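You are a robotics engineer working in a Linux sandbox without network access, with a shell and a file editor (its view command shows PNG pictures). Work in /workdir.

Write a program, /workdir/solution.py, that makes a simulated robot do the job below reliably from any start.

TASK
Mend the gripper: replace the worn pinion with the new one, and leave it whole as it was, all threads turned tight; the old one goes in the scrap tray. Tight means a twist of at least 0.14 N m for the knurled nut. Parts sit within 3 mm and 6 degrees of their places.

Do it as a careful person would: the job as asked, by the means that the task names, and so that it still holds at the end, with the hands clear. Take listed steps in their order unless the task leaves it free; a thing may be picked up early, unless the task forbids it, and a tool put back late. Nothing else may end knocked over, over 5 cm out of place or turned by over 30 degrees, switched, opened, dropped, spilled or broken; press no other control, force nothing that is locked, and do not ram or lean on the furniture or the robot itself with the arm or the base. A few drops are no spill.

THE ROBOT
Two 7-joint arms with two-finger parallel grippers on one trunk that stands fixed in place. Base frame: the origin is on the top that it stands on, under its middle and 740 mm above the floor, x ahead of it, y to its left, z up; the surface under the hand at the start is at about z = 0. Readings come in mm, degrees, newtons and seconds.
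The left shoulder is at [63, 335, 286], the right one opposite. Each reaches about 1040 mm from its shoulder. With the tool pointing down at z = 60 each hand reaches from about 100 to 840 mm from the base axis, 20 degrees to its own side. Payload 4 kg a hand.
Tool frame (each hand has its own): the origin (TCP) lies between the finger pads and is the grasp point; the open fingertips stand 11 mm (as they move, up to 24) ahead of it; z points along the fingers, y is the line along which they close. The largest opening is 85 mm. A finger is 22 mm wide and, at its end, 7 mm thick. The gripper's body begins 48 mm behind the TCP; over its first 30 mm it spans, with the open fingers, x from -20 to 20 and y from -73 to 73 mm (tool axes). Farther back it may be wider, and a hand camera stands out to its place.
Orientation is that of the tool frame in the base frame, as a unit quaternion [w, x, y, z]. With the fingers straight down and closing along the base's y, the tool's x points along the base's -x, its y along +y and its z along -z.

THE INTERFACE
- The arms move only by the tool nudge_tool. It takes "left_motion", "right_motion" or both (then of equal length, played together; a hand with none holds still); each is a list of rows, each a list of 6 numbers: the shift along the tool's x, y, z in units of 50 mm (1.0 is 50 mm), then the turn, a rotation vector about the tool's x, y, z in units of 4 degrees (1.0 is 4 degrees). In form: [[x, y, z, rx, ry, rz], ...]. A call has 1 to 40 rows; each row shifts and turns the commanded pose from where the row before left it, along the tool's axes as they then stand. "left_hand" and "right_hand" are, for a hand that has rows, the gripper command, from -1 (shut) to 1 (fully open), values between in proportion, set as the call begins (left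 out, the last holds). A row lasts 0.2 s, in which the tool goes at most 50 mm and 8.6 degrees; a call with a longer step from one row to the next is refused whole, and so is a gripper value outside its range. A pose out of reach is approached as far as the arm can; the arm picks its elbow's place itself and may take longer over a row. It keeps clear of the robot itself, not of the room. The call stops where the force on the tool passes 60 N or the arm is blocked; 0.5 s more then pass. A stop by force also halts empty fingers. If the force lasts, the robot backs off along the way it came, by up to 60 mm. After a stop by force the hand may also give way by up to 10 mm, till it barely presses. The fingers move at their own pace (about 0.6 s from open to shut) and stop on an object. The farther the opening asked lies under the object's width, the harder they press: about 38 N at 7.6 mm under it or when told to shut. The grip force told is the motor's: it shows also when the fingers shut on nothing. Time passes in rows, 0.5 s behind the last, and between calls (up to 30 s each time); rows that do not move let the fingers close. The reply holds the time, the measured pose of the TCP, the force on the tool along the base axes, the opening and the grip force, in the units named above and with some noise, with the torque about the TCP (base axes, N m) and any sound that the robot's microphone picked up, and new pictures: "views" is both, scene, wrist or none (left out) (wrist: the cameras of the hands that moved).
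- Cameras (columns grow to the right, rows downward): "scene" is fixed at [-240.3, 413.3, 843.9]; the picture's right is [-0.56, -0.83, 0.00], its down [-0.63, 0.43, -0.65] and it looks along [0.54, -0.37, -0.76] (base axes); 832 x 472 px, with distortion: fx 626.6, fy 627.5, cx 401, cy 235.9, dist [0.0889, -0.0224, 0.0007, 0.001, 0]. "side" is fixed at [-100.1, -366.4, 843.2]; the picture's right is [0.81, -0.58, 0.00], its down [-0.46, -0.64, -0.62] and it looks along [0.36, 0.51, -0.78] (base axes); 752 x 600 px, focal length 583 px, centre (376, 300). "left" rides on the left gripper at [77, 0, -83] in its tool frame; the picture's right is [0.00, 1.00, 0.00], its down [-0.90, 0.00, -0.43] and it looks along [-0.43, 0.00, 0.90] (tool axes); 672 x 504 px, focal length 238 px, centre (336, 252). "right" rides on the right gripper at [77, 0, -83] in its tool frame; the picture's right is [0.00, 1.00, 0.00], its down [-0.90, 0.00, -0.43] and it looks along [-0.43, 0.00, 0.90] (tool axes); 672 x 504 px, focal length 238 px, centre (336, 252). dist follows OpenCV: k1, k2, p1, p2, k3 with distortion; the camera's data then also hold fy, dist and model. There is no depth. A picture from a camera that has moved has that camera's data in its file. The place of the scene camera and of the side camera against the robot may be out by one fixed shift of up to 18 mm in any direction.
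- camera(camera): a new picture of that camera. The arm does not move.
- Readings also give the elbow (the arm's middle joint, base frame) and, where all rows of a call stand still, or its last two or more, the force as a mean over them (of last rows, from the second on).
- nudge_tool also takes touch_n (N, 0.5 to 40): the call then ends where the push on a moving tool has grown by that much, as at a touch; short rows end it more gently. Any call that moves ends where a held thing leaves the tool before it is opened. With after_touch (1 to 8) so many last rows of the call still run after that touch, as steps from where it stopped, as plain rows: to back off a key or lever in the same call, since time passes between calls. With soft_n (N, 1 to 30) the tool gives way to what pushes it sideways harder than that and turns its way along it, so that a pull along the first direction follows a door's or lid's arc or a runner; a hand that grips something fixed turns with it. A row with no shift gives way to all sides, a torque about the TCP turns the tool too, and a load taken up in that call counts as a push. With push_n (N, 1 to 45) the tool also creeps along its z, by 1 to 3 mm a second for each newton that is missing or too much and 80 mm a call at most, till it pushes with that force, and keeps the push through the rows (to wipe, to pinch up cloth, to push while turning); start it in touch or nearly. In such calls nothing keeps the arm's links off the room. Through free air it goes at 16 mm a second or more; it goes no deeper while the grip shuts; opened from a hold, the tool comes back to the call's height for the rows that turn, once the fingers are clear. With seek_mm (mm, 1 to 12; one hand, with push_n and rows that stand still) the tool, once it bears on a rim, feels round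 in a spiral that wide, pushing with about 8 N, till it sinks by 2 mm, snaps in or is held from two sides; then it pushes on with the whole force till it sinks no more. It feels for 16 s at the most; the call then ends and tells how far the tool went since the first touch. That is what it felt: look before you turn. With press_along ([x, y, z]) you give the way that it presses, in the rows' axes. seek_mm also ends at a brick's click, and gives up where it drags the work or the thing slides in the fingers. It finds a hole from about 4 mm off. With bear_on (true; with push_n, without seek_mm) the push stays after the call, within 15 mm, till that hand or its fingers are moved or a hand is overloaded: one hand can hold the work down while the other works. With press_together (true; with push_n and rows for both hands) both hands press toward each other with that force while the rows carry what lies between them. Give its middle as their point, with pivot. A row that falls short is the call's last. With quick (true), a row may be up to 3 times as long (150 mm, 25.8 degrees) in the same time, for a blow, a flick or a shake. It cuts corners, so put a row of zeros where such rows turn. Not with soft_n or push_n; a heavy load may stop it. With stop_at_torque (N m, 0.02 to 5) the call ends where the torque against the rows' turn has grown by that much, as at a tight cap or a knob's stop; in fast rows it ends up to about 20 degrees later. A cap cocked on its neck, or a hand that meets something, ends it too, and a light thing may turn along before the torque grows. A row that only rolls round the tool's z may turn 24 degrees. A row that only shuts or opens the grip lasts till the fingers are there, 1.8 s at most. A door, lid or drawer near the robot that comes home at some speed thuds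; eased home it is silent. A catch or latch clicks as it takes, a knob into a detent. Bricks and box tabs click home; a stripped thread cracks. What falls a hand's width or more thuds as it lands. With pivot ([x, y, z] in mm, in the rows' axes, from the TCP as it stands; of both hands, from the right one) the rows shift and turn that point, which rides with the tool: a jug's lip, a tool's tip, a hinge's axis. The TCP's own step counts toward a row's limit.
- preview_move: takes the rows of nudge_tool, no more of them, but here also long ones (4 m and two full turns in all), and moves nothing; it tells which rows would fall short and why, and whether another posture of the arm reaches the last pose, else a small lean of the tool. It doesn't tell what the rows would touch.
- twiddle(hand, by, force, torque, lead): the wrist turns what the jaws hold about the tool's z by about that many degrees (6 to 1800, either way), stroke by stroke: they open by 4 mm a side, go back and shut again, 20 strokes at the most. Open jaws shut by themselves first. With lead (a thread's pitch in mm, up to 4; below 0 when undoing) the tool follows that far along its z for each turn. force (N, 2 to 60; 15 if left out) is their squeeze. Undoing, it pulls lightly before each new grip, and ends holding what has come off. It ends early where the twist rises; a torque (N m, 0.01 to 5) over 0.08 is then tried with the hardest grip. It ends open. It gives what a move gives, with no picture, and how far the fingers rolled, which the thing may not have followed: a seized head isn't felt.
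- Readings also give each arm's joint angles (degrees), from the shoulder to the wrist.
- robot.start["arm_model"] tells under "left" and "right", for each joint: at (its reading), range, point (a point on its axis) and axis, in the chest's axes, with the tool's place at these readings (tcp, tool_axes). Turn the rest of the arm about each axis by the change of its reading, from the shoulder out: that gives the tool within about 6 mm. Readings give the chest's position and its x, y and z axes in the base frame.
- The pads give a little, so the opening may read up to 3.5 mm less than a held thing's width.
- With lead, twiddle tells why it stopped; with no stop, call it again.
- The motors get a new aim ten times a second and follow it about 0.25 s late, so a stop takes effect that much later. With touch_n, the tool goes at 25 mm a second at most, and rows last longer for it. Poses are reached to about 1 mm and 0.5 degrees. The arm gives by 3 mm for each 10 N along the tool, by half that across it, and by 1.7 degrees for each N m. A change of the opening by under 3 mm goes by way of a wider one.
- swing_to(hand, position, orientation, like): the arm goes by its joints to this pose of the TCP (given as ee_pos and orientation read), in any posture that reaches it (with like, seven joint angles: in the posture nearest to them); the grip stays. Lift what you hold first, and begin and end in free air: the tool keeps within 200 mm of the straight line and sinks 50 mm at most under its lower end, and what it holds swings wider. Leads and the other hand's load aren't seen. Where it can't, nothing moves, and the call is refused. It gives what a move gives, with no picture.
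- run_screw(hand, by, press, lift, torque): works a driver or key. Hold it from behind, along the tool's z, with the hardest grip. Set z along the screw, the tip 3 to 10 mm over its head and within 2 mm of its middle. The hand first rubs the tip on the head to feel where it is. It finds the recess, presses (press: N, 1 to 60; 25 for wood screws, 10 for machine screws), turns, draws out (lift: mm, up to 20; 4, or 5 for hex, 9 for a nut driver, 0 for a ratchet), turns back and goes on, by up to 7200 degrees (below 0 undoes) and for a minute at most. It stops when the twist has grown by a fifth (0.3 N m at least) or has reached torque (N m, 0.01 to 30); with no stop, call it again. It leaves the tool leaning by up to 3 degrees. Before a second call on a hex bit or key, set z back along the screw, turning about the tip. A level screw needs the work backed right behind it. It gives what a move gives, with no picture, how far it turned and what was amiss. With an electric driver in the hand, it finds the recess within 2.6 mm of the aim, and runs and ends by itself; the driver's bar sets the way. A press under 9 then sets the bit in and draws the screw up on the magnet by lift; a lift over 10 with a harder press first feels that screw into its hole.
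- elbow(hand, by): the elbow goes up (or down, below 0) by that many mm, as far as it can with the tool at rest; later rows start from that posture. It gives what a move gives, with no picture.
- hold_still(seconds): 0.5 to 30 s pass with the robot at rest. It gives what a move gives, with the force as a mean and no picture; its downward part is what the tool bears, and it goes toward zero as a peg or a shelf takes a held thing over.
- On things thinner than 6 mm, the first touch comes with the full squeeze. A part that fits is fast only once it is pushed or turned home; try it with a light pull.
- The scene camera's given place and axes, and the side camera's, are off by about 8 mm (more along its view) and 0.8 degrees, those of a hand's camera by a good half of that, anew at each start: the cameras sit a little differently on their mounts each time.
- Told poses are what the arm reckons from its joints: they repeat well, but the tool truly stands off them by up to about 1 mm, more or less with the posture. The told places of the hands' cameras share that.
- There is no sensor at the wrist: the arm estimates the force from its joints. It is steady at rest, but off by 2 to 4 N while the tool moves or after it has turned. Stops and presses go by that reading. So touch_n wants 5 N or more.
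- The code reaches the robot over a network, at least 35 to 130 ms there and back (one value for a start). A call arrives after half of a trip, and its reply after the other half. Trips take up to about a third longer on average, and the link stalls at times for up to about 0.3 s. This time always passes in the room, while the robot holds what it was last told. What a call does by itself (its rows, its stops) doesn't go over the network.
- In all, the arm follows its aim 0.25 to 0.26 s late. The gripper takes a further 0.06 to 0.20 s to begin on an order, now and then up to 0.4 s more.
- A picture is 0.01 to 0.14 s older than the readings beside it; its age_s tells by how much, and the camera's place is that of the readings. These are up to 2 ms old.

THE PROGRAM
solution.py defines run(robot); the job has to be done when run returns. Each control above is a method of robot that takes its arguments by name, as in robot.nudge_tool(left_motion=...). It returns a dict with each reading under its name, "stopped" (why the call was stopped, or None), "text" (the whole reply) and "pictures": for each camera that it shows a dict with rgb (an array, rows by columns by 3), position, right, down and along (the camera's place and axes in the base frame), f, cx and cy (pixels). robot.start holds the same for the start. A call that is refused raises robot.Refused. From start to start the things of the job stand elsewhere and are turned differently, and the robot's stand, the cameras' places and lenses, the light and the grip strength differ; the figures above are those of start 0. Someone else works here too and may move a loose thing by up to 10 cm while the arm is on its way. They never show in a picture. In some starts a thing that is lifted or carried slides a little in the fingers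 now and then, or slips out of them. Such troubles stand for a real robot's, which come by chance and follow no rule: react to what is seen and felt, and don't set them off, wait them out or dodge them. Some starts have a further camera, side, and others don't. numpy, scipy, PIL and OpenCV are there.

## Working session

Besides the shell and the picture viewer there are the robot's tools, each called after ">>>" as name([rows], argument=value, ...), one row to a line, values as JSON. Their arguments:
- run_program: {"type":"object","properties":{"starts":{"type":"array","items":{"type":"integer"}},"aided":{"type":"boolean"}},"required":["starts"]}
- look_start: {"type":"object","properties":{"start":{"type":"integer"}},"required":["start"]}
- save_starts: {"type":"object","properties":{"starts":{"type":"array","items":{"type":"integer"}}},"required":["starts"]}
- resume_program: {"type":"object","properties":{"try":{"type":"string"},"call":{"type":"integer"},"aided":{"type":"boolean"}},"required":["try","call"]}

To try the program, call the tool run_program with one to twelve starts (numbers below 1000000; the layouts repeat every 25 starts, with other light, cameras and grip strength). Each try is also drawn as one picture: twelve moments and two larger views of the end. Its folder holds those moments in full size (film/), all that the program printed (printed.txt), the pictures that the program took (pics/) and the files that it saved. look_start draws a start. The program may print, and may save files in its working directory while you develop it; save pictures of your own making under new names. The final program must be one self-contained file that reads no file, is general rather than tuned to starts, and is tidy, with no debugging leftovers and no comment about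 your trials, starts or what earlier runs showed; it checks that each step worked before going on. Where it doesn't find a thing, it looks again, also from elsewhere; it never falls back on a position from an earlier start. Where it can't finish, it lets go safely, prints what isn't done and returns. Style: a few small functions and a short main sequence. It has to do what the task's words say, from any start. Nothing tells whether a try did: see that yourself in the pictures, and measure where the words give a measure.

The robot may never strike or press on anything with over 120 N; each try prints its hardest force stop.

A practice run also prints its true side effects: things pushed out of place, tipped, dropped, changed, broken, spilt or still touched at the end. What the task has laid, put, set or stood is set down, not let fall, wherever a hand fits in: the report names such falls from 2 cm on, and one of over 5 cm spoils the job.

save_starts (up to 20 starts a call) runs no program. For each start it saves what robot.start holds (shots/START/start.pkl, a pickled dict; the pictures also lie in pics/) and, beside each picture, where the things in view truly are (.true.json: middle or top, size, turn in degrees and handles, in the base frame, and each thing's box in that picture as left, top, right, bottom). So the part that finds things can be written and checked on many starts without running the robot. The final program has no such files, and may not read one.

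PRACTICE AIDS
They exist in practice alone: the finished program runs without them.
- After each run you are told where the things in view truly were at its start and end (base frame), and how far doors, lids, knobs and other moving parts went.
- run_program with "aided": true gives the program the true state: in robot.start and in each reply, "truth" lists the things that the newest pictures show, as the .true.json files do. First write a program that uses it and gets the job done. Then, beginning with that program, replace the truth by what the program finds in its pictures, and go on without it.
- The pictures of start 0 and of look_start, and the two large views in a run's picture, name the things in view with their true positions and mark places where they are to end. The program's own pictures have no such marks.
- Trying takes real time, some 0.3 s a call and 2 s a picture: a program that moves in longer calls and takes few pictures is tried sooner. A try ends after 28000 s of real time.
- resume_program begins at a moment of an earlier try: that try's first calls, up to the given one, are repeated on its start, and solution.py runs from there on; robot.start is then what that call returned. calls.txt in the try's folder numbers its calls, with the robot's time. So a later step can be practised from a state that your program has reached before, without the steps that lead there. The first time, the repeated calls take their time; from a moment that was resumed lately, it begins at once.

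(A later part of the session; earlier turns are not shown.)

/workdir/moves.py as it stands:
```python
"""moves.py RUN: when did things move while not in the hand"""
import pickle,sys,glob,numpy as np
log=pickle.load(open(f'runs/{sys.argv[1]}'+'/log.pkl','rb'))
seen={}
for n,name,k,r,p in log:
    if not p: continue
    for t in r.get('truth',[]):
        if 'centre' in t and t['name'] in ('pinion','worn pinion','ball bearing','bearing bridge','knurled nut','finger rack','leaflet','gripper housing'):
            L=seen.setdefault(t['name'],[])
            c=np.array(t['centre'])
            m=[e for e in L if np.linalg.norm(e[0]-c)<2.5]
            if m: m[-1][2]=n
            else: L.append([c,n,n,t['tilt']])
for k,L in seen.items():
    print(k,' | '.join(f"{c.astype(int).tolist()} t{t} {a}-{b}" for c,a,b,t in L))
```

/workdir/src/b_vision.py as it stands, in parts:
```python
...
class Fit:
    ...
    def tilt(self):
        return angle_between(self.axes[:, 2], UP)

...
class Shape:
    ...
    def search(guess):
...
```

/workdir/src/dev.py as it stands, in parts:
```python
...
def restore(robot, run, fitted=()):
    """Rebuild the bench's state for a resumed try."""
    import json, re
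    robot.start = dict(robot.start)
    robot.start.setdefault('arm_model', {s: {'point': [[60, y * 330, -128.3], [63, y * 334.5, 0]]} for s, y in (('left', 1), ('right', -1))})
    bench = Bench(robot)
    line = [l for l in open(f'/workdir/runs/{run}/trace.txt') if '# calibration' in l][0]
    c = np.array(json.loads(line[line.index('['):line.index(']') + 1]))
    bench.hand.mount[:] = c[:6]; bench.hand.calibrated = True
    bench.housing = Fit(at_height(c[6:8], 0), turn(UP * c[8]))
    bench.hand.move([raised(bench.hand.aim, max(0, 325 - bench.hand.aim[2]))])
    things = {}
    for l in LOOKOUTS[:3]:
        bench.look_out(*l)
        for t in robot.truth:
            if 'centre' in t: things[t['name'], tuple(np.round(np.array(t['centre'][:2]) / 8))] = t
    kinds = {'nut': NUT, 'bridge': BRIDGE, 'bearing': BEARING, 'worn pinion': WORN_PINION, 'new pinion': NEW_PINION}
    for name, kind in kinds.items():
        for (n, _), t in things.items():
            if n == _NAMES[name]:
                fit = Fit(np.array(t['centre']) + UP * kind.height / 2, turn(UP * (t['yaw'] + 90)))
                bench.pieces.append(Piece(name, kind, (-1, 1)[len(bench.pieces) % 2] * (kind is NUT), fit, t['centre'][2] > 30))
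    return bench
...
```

>>> run_program(starts=[6,1,9,11,13,17,18,19,20], aided=true)

```text
start 6: the program ran to its end; ended at 809 s after 399 calls; force stops 0; side effects: none; picture: runs/019_start6/film.png
truly, at the start (base frame, mm): gripper housing middle [225.0, 49.0, 34.0], turned -66.0 degrees; finger rack middle [223.0, 37.0, 52.0], turned -66.0 degrees; finger rack middle [227.0, 60.0, 52.0], turned 114.0 degrees; pinion middle [57.0, 242.0, 11.0], turned 130.0 degrees; bearing bridge middle [225.0, 49.0, 61.0], turned -66.0 degrees; knurled nut middle [191.0, 34.0, 73.0], turned -66.0 degrees; knurled nut middle [259.0, 64.0, 73.0], turned -66.0 degrees; worn pinion middle [225.0, 49.0, 37.0], turned -66.0 degrees; scrap tray top [200.0, -170.0, 4.0], turned 90.0 degrees; leaflet middle [474.0, 37.0, 133.0], turned -98.0 degrees; scrap tray middle [200.0, -170.0, 8.0], turned -90.0 degrees; spares dish middle [200.0, 320.0, 8.0], turned -90.0 degrees
truly, at the end (base frame, mm): gripper housing middle [225.0, 48.0, 34.0], turned -66.0 degrees; finger rack middle [223.0, 37.0, 52.0], turned -66.0 degrees; finger rack middle [227.0, 60.0, 52.0], turned 114.0 degrees; pinion middle [224.0, 49.0, 37.0], turned 114.0 degrees; bearing bridge middle [225.0, 49.0, 61.0], turned -66.0 degrees; knurled nut middle [191.0, 33.0, 73.0], turned -166.0 degrees; knurled nut middle [259.0, 64.0, 73.0], turned -174.0 degrees; worn pinion middle [212.0, -157.0, 15.0], turned -114.0 degrees; scrap tray top [200.0, -170.0, 4.0], turned 90.0 degrees; spares dish middle [200.0, 320.0, 8.0], turned -90.0 degrees
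real 1466 sim 809.2 calls 399 MB 207

start 1: the program ran to its end; ended at 748 s after 370 calls; force stops 0; side effects: none; picture: runs/019_start1/film.png
truly, at the start (base frame, mm): gripper housing middle [162.0, 69.0, 34.0], turned -97.0 degrees; finger rack middle [154.0, 60.0, 52.0], turned -97.0 degrees; finger rack middle [170.0, 78.0, 52.0], turned 83.0 degrees; pinion middle [284.0, 13.0, 11.0], turned 133.0 degrees; bearing bridge middle [162.0, 69.0, 61.0], turned -97.0 degrees; knurled nut middle [125.0, 73.0, 73.0], turned -97.0 degrees; knurled nut middle [199.0, 64.0, 73.0], turned -97.0 degrees; worn pinion middle [162.0, 69.0, 37.0], turned -97.0 degrees; scrap tray top [200.0, -170.0, 4.0], turned 90.0 degrees; leaflet middle [430.0, 1.0, 133.0], turned -89.0 degrees; scrap tray middle [200.0, -170.0, 8.0], turned -90.0 degrees; spares dish middle [200.0, 320.0, 8.0], turned -90.0 degrees
truly, at the end (base frame, mm): gripper housing middle [162.0, 69.0, 34.0], turned -97.0 degrees; finger rack middle [154.0, 59.0, 52.0], turned -97.0 degrees; finger rack middle [170.0, 78.0, 52.0], turned 83.0 degrees; pinion middle [162.0, 68.0, 37.0], turned 115.0 degrees; bearing bridge middle [162.0, 69.0, 61.0], turned -97.0 degrees; knurled nut middle [125.0, 73.0, 73.0], turned 161.0 degrees; knurled nut middle [199.0, 64.0, 73.0], turned 170.0 degrees; worn pinion middle [214.0, -157.0, 15.0], turned -102.0 degrees; scrap tray top [200.0, -170.0, 4.0], turned 90.0 degrees; spares dish middle [200.0, 320.0, 8.0], turned -90.0 degrees
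real 1329 sim 748.2 calls 370 MB 206

start 9: the program ran to its end; ended at 919 s after 456 calls; force stops 0; side effects: none; picture: runs/019_start9/film.png
truly, at the start (base frame, mm): gripper housing middle [166.0, 46.0, 34.0], turned -101.0 degrees; finger rack middle [158.0, 37.0, 52.0], turned -101.0 degrees; finger rack middle [174.0, 54.0, 52.0], turned 79.0 degrees; pinion middle [98.0, 229.0, 11.0], turned 16.0 degrees; bearing bridge middle [166.0, 46.0, 61.0], turned -101.0 degrees; knurled nut middle [130.0, 52.0, 73.0], turned -101.0 degrees; knurled nut middle [202.0, 39.0, 73.0], turned -101.0 degrees; worn pinion middle [166.0, 46.0, 37.0], turned -101.0 degrees; scrap tray top [200.0, -270.0, 4.0], turned 90.0 degrees; leaflet middle [468.0, -15.0, 133.0], turned -99.0 degrees; spares dish middle [200.0, 220.0, 8.0], turned -90.0 degrees; scrap tray middle [200.0, -270.0, 8.0], turned -90.0 degrees
truly, at the end (base frame, mm): gripper housing middle [166.0, 45.0, 34.0], turned -101.0 degrees; finger rack middle [158.0, 37.0, 52.0], turned -100.0 degrees; finger rack middle [174.0, 54.0, 52.0], turned 80.0 degrees; pinion middle [166.0, 45.0, 37.0], turned 78.0 degrees; bearing bridge middle [166.0, 46.0, 61.0], turned -101.0 degrees; knurled nut middle [130.0, 52.0, 73.0], turned -145.0 degrees; knurled nut middle [202.0, 39.0, 73.0], turned 146.0 degrees; worn pinion middle [219.0, -261.0, 15.0], turned -128.0 degrees; scrap tray top [200.0, -270.0, 4.0], turned 90.0 degrees; scrap tray middle [200.0, -270.0, 8.0], turned -90.0 degrees; spares dish middle [200.0, 220.0, 8.0], turned -90.0 degrees
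The bridge: it does not go on.
The bridge: it does not go on.
real 1670 sim 918.7 calls 456 MB 206

start 11: the program ran to its end; ended at 868 s after 416 calls; force stops 0; side effects: none; picture: runs/019_start11/film.png
truly, at the start (base frame, mm): gripper housing middle [198.0, -13.0, 34.0], turned -94.0 degrees; finger rack middle [190.0, -22.0, 52.0], turned -94.0 degrees; finger rack middle [205.0, -3.0, 52.0], turned 86.0 degrees; pinion middle [77.0, 57.0, 11.0], turned -145.0 degrees; bearing bridge middle [197.0, -13.0, 61.0], turned -94.0 degrees; knurled nut middle [161.0, -10.0, 73.0], turned -94.0 degrees; knurled nut middle [234.0, -16.0, 73.0], turned -94.0 degrees; worn pinion middle [197.0, -13.0, 37.0], turned -94.0 degrees; scrap tray top [200.0, -270.0, 4.0], turned 90.0 degrees; leaflet middle [382.0, -157.0, 133.0], turned -92.0 degrees; scrap tray middle [200.0, -270.0, 8.0], turned -90.0 degrees; spares dish middle [200.0, 220.0, 8.0], turned -90.0 degrees
truly, at the end (base frame, mm): gripper housing middle [197.0, -13.0, 34.0], turned -94.0 degrees; finger rack middle [190.0, -22.0, 52.0], turned -94.0 degrees; finger rack middle [205.0, -3.0, 52.0], turned 86.0 degrees; pinion middle [197.0, -13.0, 37.0], turned -154.0 degrees; bearing bridge middle [197.0, -12.0, 61.0], turned -94.0 degrees; knurled nut middle [161.0, -10.0, 73.0], turned 169.0 degrees; knurled nut middle [234.0, -16.0, 73.0], turned 160.0 degrees; worn pinion middle [217.0, -267.0, 15.0], turned -72.0 degrees; scrap tray top [200.0, -270.0, 4.0], turned 90.0 degrees; leaflet middle [382.0, -157.0, 133.0], turned -92.0 degrees; scrap tray middle [200.0, -270.0, 8.0], turned -90.0 degrees; spares dish middle [200.0, 220.0, 8.0], turned -90.0 degrees
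The second nut: it slipped out of the fingers.
real 1574 sim 868.3 calls 416 MB 206

start 13: the program ran to its end; ended at 774 s after 389 calls; force stops 0; side effects: none; picture: runs/019_start13/film.png
truly, at the start (base frame, mm): gripper housing middle [202.0, 81.0, 34.0], turned -98.0 degrees; finger rack middle [194.0, 72.0, 52.0], turned -98.0 degrees; finger rack middle [210.0, 90.0, 52.0], turned 82.0 degrees; pinion middle [65.0, 60.0, 11.0], turned 6.0 degrees; bearing bridge middle [202.0, 81.0, 61.0], turned -98.0 degrees; knurled nut middle [166.0, 86.0, 73.0], turned -98.0 degrees; knurled nut middle [239.0, 76.0, 73.0], turned -98.0 degrees; worn pinion middle [202.0, 81.0, 37.0], turned -98.0 degrees; scrap tray top [200.0, -170.0, 4.0], turned 90.0 degrees; leaflet middle [454.0, 85.0, 133.0], turned -98.0 degrees; scrap tray middle [200.0, -170.0, 8.0], turned -90.0 degrees; spares dish middle [200.0, 320.0, 8.0], turned -90.0 degrees
truly, at the end (base frame, mm): gripper housing middle [202.0, 81.0, 34.0], turned -98.0 degrees; finger rack middle [194.0, 72.0, 52.0], turned -98.0 degrees; finger rack middle [210.0, 90.0, 52.0], turned 82.0 degrees; pinion middle [203.0, 81.0, 37.0], turned -37.0 degrees; bearing bridge middle [202.0, 81.0, 61.0], turned -98.0 degrees; knurled nut middle [166.0, 86.0, 73.0], turned 156.0 degrees; knurled nut middle [239.0, 76.0, 73.0], turned 153.0 degrees; worn pinion middle [215.0, -157.0, 15.0], turned -114.0 degrees; scrap tray top [200.0, -170.0, 4.0], turned 90.0 degrees; spares dish middle [200.0, 320.0, 8.0], turned -90.0 degrees
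real 1470 sim 774.0 calls 389 MB 206

start 17: the program ran to its end; ended at 790 s after 384 calls; force stops 0; side effects: none; picture: runs/019_start17/film.png
truly, at the start (base frame, mm): gripper housing middle [206.0, 100.0, 34.0], turned -74.0 degrees; finger rack middle [202.0, 88.0, 52.0], turned -74.0 degrees; finger rack middle [209.0, 111.0, 52.0], turned 106.0 degrees; pinion middle [69.0, 103.0, 11.0], turned 67.0 degrees; bearing bridge middle [206.0, 100.0, 61.0], turned -74.0 degrees; knurled nut middle [170.0, 90.0, 73.0], turned -74.0 degrees; knurled nut middle [241.0, 110.0, 73.0], turned -74.0 degrees; worn pinion middle [206.0, 100.0, 37.0], turned -74.0 degrees; scrap tray top [200.0, -170.0, 4.0], turned 90.0 degrees; leaflet middle [450.0, 149.0, 133.0], turned -86.0 degrees; scrap tray middle [200.0, -170.0, 8.0], turned -90.0 degrees; spares dish middle [200.0, 320.0, 8.0], turned -90.0 degrees
truly, at the end (base frame, mm): gripper housing middle [206.0, 100.0, 34.0], turned -75.0 degrees; finger rack middle [202.0, 88.0, 52.0], turned -75.0 degrees; finger rack middle [210.0, 111.0, 52.0], turned 106.0 degrees; pinion middle [206.0, 100.0, 37.0], turned 46.0 degrees; bearing bridge middle [205.0, 99.0, 61.0], turned -74.0 degrees; knurled nut middle [170.0, 90.0, 73.0], turned -179.0 degrees; knurled nut middle [242.0, 109.0, 73.0], turned 179.0 degrees; worn pinion middle [215.0, -156.0, 15.0], turned -102.0 degrees; scrap tray top [200.0, -170.0, 4.0], turned 90.0 degrees; spares dish middle [200.0, 320.0, 8.0], turned -90.0 degrees; leaflet middle [450.0, 149.0, 133.0], turned -86.0 degrees
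The bridge: something is in the way.
real 1406 sim 789.9 calls 384 MB 223

start 18: the program ran to its end; ended at 933 s after 362 calls; force stops 0; side effects: none; picture: runs/019_start18/film.png
truly, at the start (base frame, mm): gripper housing middle [165.0, 85.0, 34.0], turned -64.0 degrees; finger rack middle [163.0, 74.0, 52.0], turned -64.0 degrees; finger rack middle [166.0, 97.0, 52.0], turned 116.0 degrees; pinion middle [320.0, 418.0, 11.0], turned 36.0 degrees; bearing bridge middle [165.0, 85.0, 61.0], turned -64.0 degrees; knurled nut middle [132.0, 69.0, 73.0], turned -64.0 degrees; knurled nut middle [198.0, 102.0, 73.0], turned -64.0 degrees; scrap tray top [200.0, -170.0, 4.0], turned 90.0 degrees; leaflet middle [385.0, 53.0, 133.0], turned -95.0 degrees; scrap tray middle [200.0, -170.0, 8.0], turned -90.0 degrees; spares dish middle [200.0, 320.0, 8.0], turned -90.0 degrees
truly, at the end (base frame, mm): gripper housing middle [165.0, 85.0, 34.0], turned -64.0 degrees; finger rack middle [163.0, 73.0, 52.0], turned -63.0 degrees; finger rack middle [166.0, 98.0, 52.0], turned 116.0 degrees; pinion middle [223.0, 205.0, 11.0], turned 51.0 degrees; ball bearing middle [126.0, 218.0, 4.0], turned -85.0 degrees; bearing bridge middle [338.0, -287.0, 9.0], turned -133.0 degrees; knurled nut middle [202.0, -48.0, 15.0], turned -166.0 degrees; knurled nut middle [248.0, 150.0, 15.0], turned -125.0 degrees; worn pinion middle [146.0, 102.0, 44.0], turned 90.0 degrees; scrap tray top [200.0, -170.0, 4.0], turned 90.0 degrees; spares dish middle [200.0, 320.0, 8.0], turned -90.0 degrees
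The worn pinion: it slipped out of the fingers.
Stopped, because the worn pinion was not found. Not done: scrap the worn pinion, fit in the new pinion, fit in the bearing, fit in the bridge, screw on the first nut, screw on the second nut.
real 1652 sim 933.4 calls 362 MB 206

start 19: the program ran to its end; ended at 766 s after 373 calls; force stops 0; side effects: none; picture: runs/019_start19/film.png
truly, at the start (base frame, mm): gripper housing middle [135.0, 70.0, 34.0], turned -96.0 degrees; finger rack middle [127.0, 61.0, 52.0], turned -96.0 degrees; finger rack middle [142.0, 80.0, 52.0], turned 84.0 degrees; pinion middle [252.0, 95.0, 11.0], turned 50.0 degrees; bearing bridge middle [135.0, 70.0, 61.0], turned -96.0 degrees; knurled nut middle [98.0, 74.0, 73.0], turned -96.0 degrees; knurled nut middle [172.0, 67.0, 73.0], turned -96.0 degrees; worn pinion middle [135.0, 70.0, 37.0], turned -96.0 degrees; scrap tray top [200.0, -170.0, 4.0], turned 90.0 degrees; leaflet middle [444.0, 155.0, 133.0], turned -80.0 degrees; scrap tray middle [200.0, -170.0, 8.0], turned -90.0 degrees; spares dish middle [200.0, 320.0, 8.0], turned -90.0 degrees
truly, at the end (base frame, mm): gripper housing middle [135.0, 70.0, 34.0], turned -96.0 degrees; finger rack middle [127.0, 61.0, 52.0], turned -95.0 degrees; finger rack middle [142.0, 79.0, 52.0], turned 84.0 degrees; pinion middle [135.0, 70.0, 37.0], turned 25.0 degrees; bearing bridge middle [135.0, 70.0, 61.0], turned -95.0 degrees; knurled nut middle [98.0, 74.0, 73.0], turned 171.0 degrees; knurled nut middle [172.0, 66.0, 73.0], turned 149.0 degrees; worn pinion middle [215.0, -156.0, 15.0], turned -104.0 degrees; scrap tray top [200.0, -170.0, 4.0], turned 90.0 degrees; spares dish middle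 [200.0, 320.0, 8.0], turned -90.0 degrees; leaflet middle [444.0, 155.0, 133.0], turned -80.0 degrees
real 1417 sim 766.3 calls 373 MB 206

start 20: the program ran to its end; ended at 813 s after 398 calls; force stops 0; side effects: none; picture: runs/019_start20/film.png
truly, at the start (base frame, mm): gripper housing middle [210.0, 37.0, 34.0], turned -104.0 degrees; finger rack middle [201.0, 29.0, 52.0], turned -104.0 degrees; finger rack middle [218.0, 45.0, 52.0], turned 76.0 degrees; pinion middle [73.0, 236.0, 11.0], turned 144.0 degrees; bearing bridge middle [210.0, 37.0, 61.0], turned -104.0 degrees; knurled nut middle [174.0, 46.0, 73.0], turned -104.0 degrees; knurled nut middle [246.0, 28.0, 73.0], turned -104.0 degrees; worn pinion middle [210.0, 37.0, 37.0], turned -104.0 degrees; scrap tray top [200.0, -170.0, 4.0], turned 90.0 degrees; leaflet middle [447.0, 83.0, 133.0], turned -97.0 degrees; scrap tray middle [200.0, -170.0, 8.0], turned -90.0 degrees; spares dish middle [200.0, 320.0, 8.0], turned -90.0 degrees
truly, at the end (base frame, mm): gripper housing middle [210.0, 37.0, 34.0], turned -103.0 degrees; finger rack middle [201.0, 29.0, 52.0], turned -103.0 degrees; finger rack middle [218.0, 45.0, 52.0], turned 77.0 degrees; pinion middle [210.0, 38.0, 37.0], turned -134.0 degrees; bearing bridge middle [211.0, 37.0, 61.0], turned -103.0 degrees; knurled nut middle [174.0, 46.0, 73.0], turned 157.0 degrees; knurled nut middle [246.0, 28.0, 73.0], turned 157.0 degrees; worn pinion middle [213.0, -157.0, 15.0], turned -115.0 degrees; scrap tray top [200.0, -170.0, 4.0], turned 90.0 degrees; spares dish middle [200.0, 320.0, 8.0], turned -90.0 degrees
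real 1494 sim 813.2 calls 398 MB 206
```

```bash
cd /workdir; python moves.py 019_start18; grep -n "MISHAP\|# locate\|# guess\|# blob\|# fallen\|# upright" runs/019_start18/trace.txt | cut -c1-200 | tail -60
```

```text
gripper housing [165, 85, 34] t0 7-358
finger rack [163, 74, 52] t0 7-358 | [166, 97, 52] t0 7-358
pinion [320, 418, 11] t0 7-45 | [223, 205, 11] t0 59-358
bearing bridge [165, 85, 61] t0 7-167 | [338, -287, 9] t0 179-358
knurled nut [132, 69, 73] t0 7-59 | [198, 102, 73] t0 7-112 | [202, -48, 15] t0 112-358 | [248, 150, 15] t0 167-358
worn pinion [165, 85, 37] t0 7-197 | [146, 102, 44] t89 210-358
leaflet [385, 53, 133] t0 7-358
ball bearing [126, 218, 4] t0 194-358
279:   # guess worn pinion [200.71, -99.54, 15.4] 72.2
286:   # upright worn pinion [200.4, -105.56, 31.32] 0.0 0.1
287:   # blob [170.71, -119.54, 10.5] 0.7699999809265137
291:   # fallen [157.62, -113.07, 16.03] [0.0, 0.0, 1.0] 0.23
292:   # fallen [158.23, -127.8, -6.15] [-0.79, -0.17, -0.59] 0.24
293:   # locate worn pinion [200.71, -99.54, 22.0] [200.71, -99.54, 22.0] -2.69 0.0 None TRUE [146.0, 102.0, 44.0] yaw 90.0 tilt 89
297:   # guess worn pinion [122.92, 139.31, 15.4] 137.06
305:   # upright worn pinion [134.13, 147.77, 19.22] 0.0 0.13
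306:   # locate worn pinion [122.92, 139.31, 22.0] [122.92, 139.31, 22.0] -104.67 0.0 None TRUE [146.0, 102.0, 44.0] yaw 90.0 tilt 89
307:   # guess worn pinion [133.74, 113.99, 15.4] 155.21
314:   # upright worn pinion [130.71, 119.98, 26.24] 0.0 0.14
315:   # blob [146.24, 101.49, 48.0] 1.0700000524520874
319:   # fallen [135.49, 98.94, 43.62] [-0.95, -0.3, 0.0] 0.22
320:   # fallen [135.01, 98.8, 44.16] [-0.95, -0.3, 0.07] 0.22
321:   # locate worn pinion [133.74, 113.99, 22.0] [133.74, 113.99, 22.0] 109.54 0.0 None TRUE [146.0, 102.0, 44.0] yaw 90.0 tilt 89
322:   # guess worn pinion [157.77, 99.65, 15.4] 159.8
329:   # upright worn pinion [157.04, 110.31, 14.93] 0.0 0.15
330:   # blob [147.77, 104.65, 50.5] 1.159999966621399
334:   # fallen [135.44, 98.84, 43.78] [-0.94, -0.34, 0.0] 0.22
335:   # fallen [140.95, 115.09, 56.96] [-0.44, 0.9, -0.04] 0.21
336:   # locate worn pinion [157.77, 99.65, 22.0] [157.77, 99.65, 22.0] 71.86 0.0 None TRUE [146.0, 102.0, 44.0] yaw 90.0 tilt 89
349:   # guess worn pinion [364.63, -288.37, 15.4] 115.28
358:   # upright worn pinion [371.95, -294.73, 23.28] 0.0 0.1
359:   # locate worn pinion [364.63, -288.37, 22.0] [364.63, -288.37, 22.0] -83.51 0.0 None TRUE [146.0, 102.0, 44.0] yaw 90.0 tilt 89
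360:   # guess worn pinion [247.01, -167.98, 15.4] 155.4
367:   # upright worn pinion [243.92, -160.9, 23.36] 0.0 0.09
368:   # blob [242.01, -197.98, 28.0] 0.6700000166893005
372:   # fallen [240.84, -218.13, 12.47] [0.3, -0.85, -0.44] 0.13
373:   # fallen [233.57, -201.55, 40.32] [-0.02, -0.75, 0.66] 0.18
374:   # locate worn pinion [247.01, -167.98, 22.0] [247.01, -167.98, 22.0] -96.24 0.0 None TRUE [146.0, 102.0, 44.0] yaw 90.0 tilt 89
375:   # guess worn pinion [200.71, -99.54, 15.4] 72.2
382:   # upright worn pinion [201.94, -105.49, 31.22] 0.0 0.11
383:   # blob [230.71, -117.04, 8.0] 0.7699999809265137
387:   # fallen [236.72, -117.5, -6.73] [-0.0, -0.0, -1.0] 0.19
388:   # fallen [243.8, -117.45, -5.03] [0.46, -0.01, -0.89] 0.21
389:   # locate worn pinion [200.71, -99.54, 22.0] [200.71, -99.54, 22.0] -2.69 0.0 None TRUE [146.0, 102.0, 44.0] yaw 90.0 tilt 89
390:   # guess worn pinion [364.63, -288.37, 15.4] 115.28
397:   # upright worn pinion [363.23, -291.29, 30.08] 0.0 0.14
398:   # locate worn pinion [364.63, -288.37, 22.0] [364.63, -288.37, 22.0] -83.51 0.0 None TRUE [146.0, 102.0, 44.0] yaw 90.0 tilt 89
399:   # guess worn pinion [122.92, 139.31, 15.4] 137.06
407:   # upright worn pinion [135.24, 146.38, 26.2] 0.0 0.14
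408:   # locate worn pinion [122.92, 139.31, 22.0] [122.92, 139.31, 22.0] -104.67 0.0 None TRUE [146.0, 102.0, 44.0] yaw 90.0 tilt 89
409:   # guess worn pinion [142.28, 90.34, 15.4] 141.0
416:   # upright worn pinion [142.94, 86.94, 20.44] 0.0 0.11
417:   # blob [147.28, 102.84, 48.0] 1.2000000476837158
421:   # fallen [135.31, 98.83, 43.84] [-0.94, -0.34, 0.0] 0.22
422:   # fallen [145.13, 101.65, 40.57] [-0.09, -0.11, -0.99] 0.15
423:   # locate worn pinion [142.28, 90.34, 22.0] [142.28, 90.34, 22.0] -6.33 0.0 None TRUE [146.0, 102.0, 44.0] yaw 90.0 tilt 89
424:   # guess worn pinion [150.12, 112.33, 15.4] 152.5
431:   # upright worn pinion [151.24, 117.45, 18.3] 0.0 0.15
432:   # blob [147.62, 102.33, 48.0] 1.1399999856948853
436:   # fallen [135.32, 98.6, 43.94] [-0.94, -0.33, 0.0] 0.21
437:   # fallen [139.31, 102.85, 49.4] [-0.29, 0.48, 0.83] 0.23
438:   # locate worn pinion [150.12, 112.33, 22.0] [150.12, 112.33, 22.0] -40.51 0.0 None TRUE [146.0, 102.0, 44.0] yaw 90.0 tilt 89
439:   # guess worn pinion [247.01, -167.98, 15.4] 155.4
446:   # upright worn pinion [242.06, -177.27, 18.6] 0.0 0.09
447:   # blob [242.01, -197.98, 25.5] 0.6700000166893005
451:   # fallen [240.35, -218.81, 9.02] [0.22, -0.87, -0.44] 0.13
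452:   # fallen [233.73, -204.63, 36.95] [-0.06, -0.75, 0.66] 0.18
453:   # locate worn pinion [247.01, -167.98, 22.0] [247.01, -167.98, 22.0] -96.24 0.0 None TRUE [146.0, 102.0, 44.0] yaw 90.0 tilt 89
```

```bash
cd /workdir && grep -n "MISHAP" runs/019_start9/trace.txt runs/019_start17/trace.txt; grep "bridge\|calibration\|in_hand" runs/019_start9/trace.txt | cut -c1-230
```

```text
runs/019_start9/trace.txt:322:   # MISHAP bridge it does not go on
runs/019_start9/trace.txt:361:   # MISHAP bridge it does not go on
runs/019_start17/trace.txt:181:   # MISHAP bridge something is in the way
   # calibration [1.13, -1.0, 4.49, 0.02, -0.13, 0.28, 166.06, 45.6, -10.74] 0.23 1.89
158 nudge r1 {'right_hand': -0.52} t324.9 [166.8,45.6,82.8] [-136.0,-0.0,0.1] F[2.6,-0.3,0.5] Mz0.02 g29.6/26.5 J[67,31,-10,115,9,35,-38] <bearing bridge rel[-1.0,-0.2,21.8] tilt0>
159 nudge r6 {'touch_n': 15} t326.8 [166.7,45.8,105.1] [-136.0,0.1,0.0] F[-1.9,-0.5,-3.2] Mz-0.01 g29.6/26.6 J[66,28,-11,114,8,39,-38] <bearing bridge rel[-0.4,-0.6,22.1] tilt0>
161 nudge r12  t330.4 [270.3,-101.9,48.4] [-134.9,-0.0,0.1] F[-1.1,0.5,-0.4] Mz0.0 g29.6/26.7 J[41,29,-8,131,11,20,-13] <bearing bridge rel[-0.3,-0.2,21.4] tilt0>
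162 nudge r2  t331.5 [269.9,-100.8,49.2] [-135.0,-0.1,-0.0] F[-1.7,0.3,-0.3] Mz0.01 g29.6/26.7 J[41,29,-8,131,11,20,-13] <bearing bridge rel[-0.0,0.2,22.2] tilt0>
163 nudge r13 {'touch_n': 5} t334.5 [269.5,-101.8,31.1] [-134.9,-0.1,-0.0] F[1.5,0.1,0.6] Mz-0.01 g29.6/26.8 J[42,32,-6,132,12,17,-14] STOP stopped in row 12 (right hand): the force on the tool changed by as much as was asked; the
   # set_down bridge [270.0, -102.0, 0.0] 0.3
   # seen_at bridge [270.0, -102.0, 18.0] [-0.63, 0.46, 0.0] 0.59 TRUE [269.0, -102.0, 9.0] yaw -100.0 tilt 0
   # in_hand True
   # in_hand True
   # upright bridge [269.27, -101.6, 18.16] 0.0 0.65
   # locate bridge [270.0, -102.0, 18.0] [269.27, -101.6, 18.16] -9.95 0.0 0.65 TRUE [269.0, -102.0, 9.0] yaw -100.0 tilt 0
266 nudge r1 {'right_hand': -0.52} t490.9 [269.5,-101.5,31.7] [-135.1,-0.1,-0.0] F[0.3,-0.2,1.4] Mz-0.07 g29.6/26.5 J[35,33,-16,131,28,18,-31] <bearing bridge rel[0.0,-0.7,22.7] tilt0>
267 nudge r6 {'touch_n': 15} t492.7 [269.4,-101.1,51.3] [-135.2,-0.1,-0.0] F[-1.3,0.3,-2.2] Mz-0.06 g29.6/26.3 J[32,31,-21,130,27,23,-30] <bearing bridge rel[-0.2,-0.3,22.3] tilt0>
269 nudge r12  t496.0 [166.5,46.4,104.4] [-135.6,0.0,-0.4] F[-1.0,0.7,-0.5] Mz-0.04 g28.9/32.0 J[55,30,-26,113,20,41,-49] <bearing bridge rel[-0.6,0.1,26.4] tilt0>
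270 nudge r2  t497.0 [166.0,45.7,104.9] [-136.1,-0.0,0.1] F[0.9,0.8,-1.0] Mz-0.01 g28.9/32.0 J[55,30,-26,113,20,41,-50] <bearing bridge rel[-1.2,-0.2,26.9] tilt0>
   # seen_at bridge [165.84, 45.51, 91.2] [0.01, 1.86, 0.0] 0.27 TRUE [165.0, 45.0, 78.0] yaw -105.0 tilt 0
   # in_hand True
272 nudge r12 {'touch_n': 6.0} t498.9 [166.1,45.6,102.8] [-136.1,-0.1,0.1] F[-0.6,-0.1,1.5] Mz-0.03 g28.9/32.0 J[55,31,-26,113,20,41,-50] STOP stopped in row 4 (right hand): the force on the tool changed by as much as was asked; t
   # slide_on bridge [166.23, 45.76, 83.7, -135.74, 0.0, 0.0] 19.1
273 nudge r3 {'push_n': 7,'seek_mm': 3} t504.2 [162.6,43.2,96.3] [-135.2,1.2,3.2] F[-0.7,-0.9,1.7] Mz0.0 g28.9/31.9 J[60,31,-23,114,23,41,-54] STOP stopped in row 3 (right hand): it sank and bears again,or is held from two sides; 
274 nudge r4  t505.6 [162.1,43.7,108.8] [-135.2,1.2,3.2] F[-1.0,-1.1,-2.1] Mz0.16 g28.9/32.6 J[60,30,-24,113,22,43,-53] <bearing bridge rel[0.3,0.3,26.9] tilt12>
   # MISHAP bridge it does not go on
276 nudge r14  t509.6 [329.2,228.0,50.3] [-120.0,0.1,-0.1] F[-0.9,-1.8,-1.5] Mz0.05 g28.9/32.0 J[53,59,-25,64,24,62,-19] <bearing bridge rel[0.7,-0.6,27.3] tilt10>
277 elbow r0 {'by': 15.67} t510.9 [328.9,228.2,50.5] [-120.0,-0.0,-0.2] F[-0.9,-0.4,-2.7] Mz0.03 g28.9/32.3 J[58,57,-14,64,13,60,-12] <bearing bridge rel[0.8,-0.2,26.5] tilt10>
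278 nudge r2  t512.0 [330.1,228.8,48.9] [-120.0,-0.0,-0.2] F[-0.6,-0.2,-1.1] Mz-0.06 g28.9/32.2 J[58,57,-14,64,13,60,-12] <bearing bridge rel[0.1,-0.1,26.9] tilt10>
279 nudge r12 {'touch_n': 5} t513.9 [329.9,228.4,40.8] [-120.0,0.1,-0.1] F[-0.5,-1.0,0.0] Mz-0.05 g28.9/32.0 J[58,58,-14,64,13,59,-12] STOP stopped in row 7 (right hand): the force on the tool changed by as much as was asked; the 
   # set_down bridge [330.0, 228.0, 0.0] 9.1
281 nudge r31  t521.2 [341.4,-332.8,50.0] [-179.7,-0.0,0.1] F[0.3,0.3,-1.2] Mz0.0 g28.5/31.8 J[2,27,4,136,-6,17,8] <bearing bridge rel[0.6,0.1,29.0] tilt7>
282 nudge r2  t522.2 [339.7,-332.7,49.9] [179.8,0.3,-0.2] F[-0.1,-1.8,-0.5] Mz0.13 g28.5/31.6 J[2,27,4,137,-7,16,8] <bearing bridge rel[0.1,0.4,29.9] tilt8>
283 nudge r13 {'touch_n': 5} t524.3 [339.8,-333.3,41.2] [179.8,0.3,-0.2] F[-0.1,0.7,-0.4] Mz-0.19 g28.5/31.6 J[1,28,3,137,-7,14,8] STOP stopped in row 7 (right hand): the force on the tool changed by as much as was asked; the comm
   # set_down bridge [340.0, -334.0, 0.0] 9.5
284 nudge r10 {'touch_n': 6.0} t525.7 [340.3,-333.9,39.1] [179.8,0.3,-0.1] F[-0.5,-0.3,3.2] Mz-0.01 g28.5/31.8 J[1,29,3,137,-7,13,8] STOP stopped in row 4 (right hand): the force on the tool changed by as much as was asked; the co
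   # upright bridge [340.04, -332.39, 17.91] 0.0 0.64
   # locate bridge [340.15, -333.87, 18.0] [340.04, -332.39, 17.91] -61.39 0.0 0.64 TRUE [340.0, -333.0, 9.0] yaw -151.0 tilt 0
297 nudge r1 {'right_hand': -0.52} t544.3 [339.7,-332.4,31.7] [173.8,-0.1,0.1] F[0.1,-0.4,-1.2] Mz0.07 g29.6/32.8 J[2,30,3,137,-7,12,2] <bearing bridge rel[0.3,-0.5,22.7] tilt0>
298 nudge r6 {'touch_n': 15} t546.2 [339.6,-332.2,51.7] [173.8,-0.1,0.2] F[0.6,-0.1,-1.3] Mz-0.04 g29.6/33.2 J[3,26,5,137,-7,17,1] <bearing bridge rel[0.4,-0.3,22.7] tilt0>
300 nudge r19  t550.8 [165.0,45.0,105.3] [-135.6,-0.2,-0.4] F[-1.3,-1.4,1.2] Mz-0.11 g29.3/31.9 J[66,28,-10,114,7,39,-36] <bearing bridge rel[0.8,-0.5,24.3] tilt1>
301 nudge r2  t551.8 [165.9,45.9,104.7] [-135.6,0.2,0.1] F[-1.3,-1.8,-0.2] Mz-0.08 g29.3/31.8 J[67,28,-10,114,8,39,-37] <bearing bridge rel[0.0,-0.0,24.7] tilt0>
   # seen_at bridge [166.19, 46.16, 91.0] [-0.08, 0.95, 0.0] 0.33 TRUE [166.0, 46.0, 80.0] yaw -104.0 tilt 0
   # in_hand True
303 nudge r12 {'touch_n': 6.0} t554.0 [166.0,46.3,100.2] [-135.5,0.2,0.1] F[1.1,1.4,1.2] Mz0.02 g29.3/31.9 J[67,28,-10,114,8,38,-37] STOP stopped in row 5 (right hand): the force on the tool changed by as much as was asked; the co
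   # slide_on bridge [165.82, 45.36, 83.7, -135.74, 0.0, 0.0] 16.5
304 nudge r3 {'push_n': 7,'seek_mm': 3} t558.7 [169.6,48.2,93.9] [-134.7,-0.9,-1.5] F[-0.9,1.1,-0.7] Mz0.17 g29.3/31.6 J[64,30,-11,114,6,37,-34] STOP stopped in row 3 (right hand): it sank and bears again,or is held from two sides
305 nudge r4  t560.1 [168.9,48.3,109.2] [-134.7,-0.9,-1.5] F[-0.4,1.1,-1.1] Mz0.0 g29.3/31.8 J[64,28,-12,113,6,40,-34] <bearing bridge rel[0.2,-0.5,24.2] tilt13>
   # MISHAP bridge it does not go on
307 nudge r15  t564.2 [38.9,153.5,48.5] [-90.0,0.1,0.4] F[-0.3,-1.1,-0.8] Mz0.04 g28.5/30.6 J[80,44,-19,97,20,42,-20] <bearing bridge rel[-0.5,-0.1,28.5] tilt11>
308 nudge r2  t565.3 [39.6,152.8,51.0] [-90.0,-0.1,-0.1] F[-0.1,0.3,-0.6] Mz0.06 g28.5/30.7 J[80,44,-20,97,20,42,-19] <bearing bridge rel[-0.8,-0.6,29.0] tilt11>
309 nudge r13 {'touch_n': 5} t567.0 [39.5,153.1,43.5] [-90.0,-0.2,0.0] F[0.2,-0.8,1.1] Mz0.1 g28.5/30.6 J[80,44,-19,98,20,42,-20] STOP stopped in row 6 (right hand): the force on the tool changed by as much as was asked; the comma
   # set_down bridge [40.0, 154.0, 0.0] 11.8
311 nudge r14  t570.9 [321.1,148.7,48.8] [-119.9,-0.3,-0.0] F[2.4,-1.0,-0.7] Mz0.1 g28.5/30.7 J[54,49,-13,84,13,49,-11] <bearing bridge rel[-1.0,-0.6,28.8] tilt11>
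312 nudge r2  t571.9 [321.7,150.8,50.1] [-119.9,-0.2,-0.1] F[0.7,-0.3,-0.3] Mz0.07 g28.5/30.7 J[54,49,-13,83,13,50,-11] <bearing bridge rel[-0.9,-0.1,29.1] tilt11>
313 nudge r12 {'touch_n': 5} t573.8 [322.0,150.9,43.1] [-119.9,-0.3,-0.0] F[0.2,-1.1,0.2] Mz0.02 g28.5/30.4 J[54,50,-13,83,13,49,-11] STOP stopped in row 6 (right hand): the force on the tool changed by as much as was asked; the c
   # set_down bridge [322.0, 150.0, 0.0] 11.4
314 nudge r11 {'touch_n': 6.0} t575.3 [321.6,150.9,42.9] [-120.0,-0.1,0.2] F[-0.9,0.8,-2.3] Mz0.01 g28.5/30.5 J[54,50,-13,84,14,49,-12] STOP stopped in row 4 (right hand): the force on the tool changed by as much as was asked; the
   # upright bridge [321.11, 150.46, 18.06] 0.0 0.66
   # locate bridge [321.8, 151.14, 18.0] [321.11, 150.46, 18.06] -2.89 0.0 0.66 TRUE [321.0, 150.0, 9.0] yaw -93.0 tilt 0
327 nudge r1 {'right_hand': -0.52} t594.1 [321.1,149.9,31.2] [-128.0,0.5,0.1] F[-1.1,-0.3,0.2] Mz-0.01 g29.6/32.8 J[48,52,-24,84,26,49,-29] <bearing bridge rel[-0.2,-0.2,22.2] tilt0>
328 nudge r5 {'touch_n': 15} t595.7 [321.2,150.3,51.8] [-128.0,0.5,0.1] F[-0.5,-0.6,-1.8] Mz0.0 g29.6/33.0 J[48,50,-25,84,25,51,-28] <bearing bridge rel[0.3,-0.6,21.8] tilt0>
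330 nudge r12  t599.0 [165.8,44.6,103.9] [-135.5,0.3,-0.0] F[0.3,0.2,0.3] Mz0.09 g29.6/32.5 J[56,30,-25,114,20,40,-49] <bearing bridge rel[-0.4,-0.8,21.9] tilt0>
331 nudge r2  t600.0 [165.0,45.6,103.6] [-136.0,0.3,-0.0] F[1.2,0.0,-0.8] Mz0.08 g29.6/32.2 J[56,30,-25,114,19,40,-49] <bearing bridge rel[0.2,-0.3,21.6] tilt0>
   # seen_at bridge [165.36, 45.96, 90.4] [-0.15, -0.22, 0.0] 0.44 TRUE [165.0, 46.0, 81.0] yaw -101.0 tilt 0
   # in_hand True
333 nudge r12 {'touch_n': 6.0} t603.3 [165.6,45.3,87.2] [-135.8,-0.3,0.0] F[-1.3,-0.1,1.9] Mz0.02 g29.6/32.1 J[56,32,-25,114,21,38,-51] STOP stopped in row 11 (right hand): the force on the tool changed by as much as was asked; th
   # slide_on bridge [165.74, 45.28, 83.2, -135.74, 0.0, 0.0] 4.0
334 nudge r3 {'push_n': 7,'seek_mm': 3} t613.1 [166.6,45.8,83.2] [-137.1,-0.5,0.4] F[-1.4,-0.3,-0.6] Mz0.03 g29.6/32.4 J[57,33,-24,114,21,38,-52] STOP stopped in row 3 (right hand): it sank and bears again,or is held from two side
   # seen_at bridge [166.06, 45.6, 70.0] [0.26, 0.26, 0.0] 0.4 TRUE [166.0, 46.0, 61.0] yaw -101.0 tilt 0
   # in_hand False
   # in_hand True
```

```bash
cd /workdir && cat > slides.py <<'E'
"""slides.py RUNS: in-hand offsets over each carry"""
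import sys,re,numpy as np
for run in sys.argv[1:]:
    carries=[];last=None
    for l in open(f'runs/{run}/trace.txt'):
        m=re.search(r'^(\d+) .* g([\d.]+)/([\d.]+) .*<([a-z ]+) rel(\[[^]]*\]) tilt(\d+)>',l)
        if not m: continue
        n=int(m[1]); e=(n,float(m[2]),np.array(eval(m[5])),int(m[6]))
        if last and last[0]==m[4] and n-last[1]<=5: carries[-1][1].append(e)
        else: carries.append((m[4],[e]))
        last=(m[4],n)
    for name,c in carries:
        if len(c)<3: continue
        d=np.array([e[2] for e in c]); 
        if np.ptp(d,axis=0).max()>2.2:
            print(run,name,' '.join(f"{e[0]}:g{e[1]} {e[2].tolist()} t{e[3]}".replace(', ',',') for e in c[-7:]))
E
python slides.py $(ls runs | grep "^01[789]") | cut -c1-330
```

```text
018_start14 knurled nut 88:g22.0 [-0.1,1.3,22.8] t0 89:g22.0 [-0.5,1.3,22.9] t0 90:g22.0 [-0.3,1.2,23.1] t0 92:g22.0 [2.0,0.3,22.4] t0 93:g22.0 [1.7,-0.6,22.5] t0 94:g22.0 [1.2,-0.3,22.4] t0 95:g22.0 [1.3,-0.0,22.8] t0
018_start14 knurled nut 142:g21.2 [0.7,1.1,23.5] t0 143:g21.2 [0.4,1.1,23.5] t0 144:g21.2 [0.7,1.2,23.4] t0 146:g21.2 [1.7,-0.0,23.4] t0 147:g21.2 [1.7,-0.0,23.7] t0 148:g21.2 [1.7,-0.1,23.7] t0 149:g21.2 [1.9,-0.1,23.7] t0
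018_start14 knurled nut 306:g21.2 [0.2,-0.5,22.6] t0 309:g21.6 [-1.4,0.4,22.5] t0 310:g21.2 [0.1,-0.4,23.3] t0 313:g21.6 [-0.9,0.3,23.0] t0 314:g21.2 [0.0,-0.4,22.7] t0 317:g21.6 [-1.2,0.2,21.9] t0 318:g21.2 [0.5,-0.6,23.1] t0
018_start15 knurled nut 353:g21.3 [-0.3,-0.3,23.0] t0 356:g22.1 [-0.9,0.1,22.7] t0 357:g21.3 [-0.4,-0.0,23.4] t0 360:g22.1 [-1.1,0.2,22.9] t0 361:g21.3 [-0.6,-0.2,22.9] t0 364:g22.1 [-1.0,0.3,22.6] t0 365:g21.3 [-0.6,-0.2,23.2] t0
018_start6 knurled nut 143:g21.6 [-0.7,-0.2,22.5] t0 144:g21.6 [-0.9,-0.1,23.1] t0 145:g21.6 [-0.8,0.0,22.5] t0 147:g21.1 [0.4,0.4,22.7] t0 148:g21.1 [0.4,0.6,22.6] t0 149:g21.1 [-0.5,1.0,22.5] t0 150:g21.1 [-0.3,0.4,22.8] t0
019_start11 knurled nut 313:g21.1 [-0.5,0.7,23.1] t0 316:g21.7 [1.1,0.4,23.1] t0 317:g21.1 [-0.7,0.3,23.4] t0 320:g21.7 [1.0,0.7,23.3] t0 321:g21.1 [-0.2,0.4,23.0] t0 324:g21.7 [1.1,0.7,22.5] t0 325:g21.1 [-0.3,0.7,23.3] t0
019_start13 knurled nut 86:g21.4 [0.7,-0.5,23.2] t0 87:g21.4 [0.1,-0.1,23.2] t0 88:g21.4 [-0.6,-0.1,23.5] t0 89:g21.4 [-0.8,-0.3,23.2] t0 91:g21.4 [1.3,0.8,22.8] t0 92:g21.4 [1.2,1.0,23.7] t0 93:g21.4 [1.5,0.3,23.2] t0
019_start13 knurled nut 141:g22.1 [-0.2,0.3,23.5] t1 142:g22.1 [-0.0,-0.0,22.7] t1 143:g22.1 [-0.4,-0.5,23.6] t1 145:g22.1 [1.2,1.4,23.4] t0 146:g22.1 [1.2,0.9,22.7] t0 147:g22.1 [1.2,0.7,23.3] t0 148:g22.1 [0.8,0.9,23.4] t0
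019_start13 bearing bridge 156:g29.7 [0.1,0.0,22.0] t0 157:g29.7 [0.4,0.6,21.8] t0 159:g29.0 [0.4,0.1,23.1] t0 160:g29.0 [-0.0,0.2,24.2] t1 161:g29.0 [0.2,-0.0,23.8] t0
019_start13 knurled nut 311:g21.1 [0.9,-1.0,21.9] t0 314:g22.1 [-0.6,0.2,22.2] t0 315:g21.4 [0.8,-1.0,22.4] t0 318:g22.1 [-0.4,0.0,22.8] t0 319:g22.1 [1.0,-1.1,22.8] t0 322:g21.1 [-0.8,0.2,23.6] t0 323:g21.1 [0.6,-1.0,22.5] t0
019_start13 knurled nut 369:g21.1 [0.2,-0.8,22.0] t0 372:g21.4 [-0.3,0.5,22.8] t0 373:g21.4 [0.3,-0.8,22.6] t0 376:g22.1 [0.2,0.5,22.8] t0 377:g22.1 [0.6,-0.8,22.7] t0 380:g21.4 [-0.1,0.5,23.7] t0 381:g21.1 [0.0,-0.6,22.3] t0
019_start6 knurled nut 379:g21.6 [0.4,-0.6,22.0] t0 382:g21.1 [-1.0,0.8,22.6] t0 383:g21.1 [0.4,-0.6,22.6] t0 386:g21.6 [-1.5,0.8,22.8] t0 387:g21.1 [0.4,-0.7,22.9] t0 390:g22.1 [-1.5,0.5,23.4] t0 391:g21.6 [0.2,-0.9,22.5] t0
019_start9 bearing bridge 277:g28.9 [0.8,-0.2,26.5] t10 278:g28.9 [0.1,-0.1,26.9] t10 279:g28.9 [0.5,-0.2,26.8] t8 281:g28.5 [0.6,0.1,29.0] t7 282:g28.5 [0.1,0.4,29.9] t8 283:g28.5 [0.0,-0.2,29.2] t4 284:g28.5 [-0.5,-0.8,30.1] t1
019_start9 bearing bridge 307:g28.5 [-0.5,-0.1,28.5] t11 308:g28.5 [-0.8,-0.6,29.0] t11 309:g28.5 [-1.0,0.5,28.5] t11 311:g28.5 [-1.0,-0.6,28.8] t11 312:g28.5 [-0.9,-0.1,29.1] t11 313:g28.5 [-1.1,-0.4,29.1] t10 314:g28.5 [-0.2,-0.7,28.9] t6
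019_start9 knurled nut 436:g21.7 [-1.3,-0.0,22.9] t0 439:g21.7 [1.2,0.6,22.5] t0 440:g21.7 [-0.2,-0.1,22.9] t0 443:g21.3 [0.8,0.5,23.2] t0 444:g21.3 [-0.6,-0.1,23.4] t0 447:g21.7 [0.4,0.4,23.7] t0 448:g21.7 [-1.3,-0.1,22.8] t0
```

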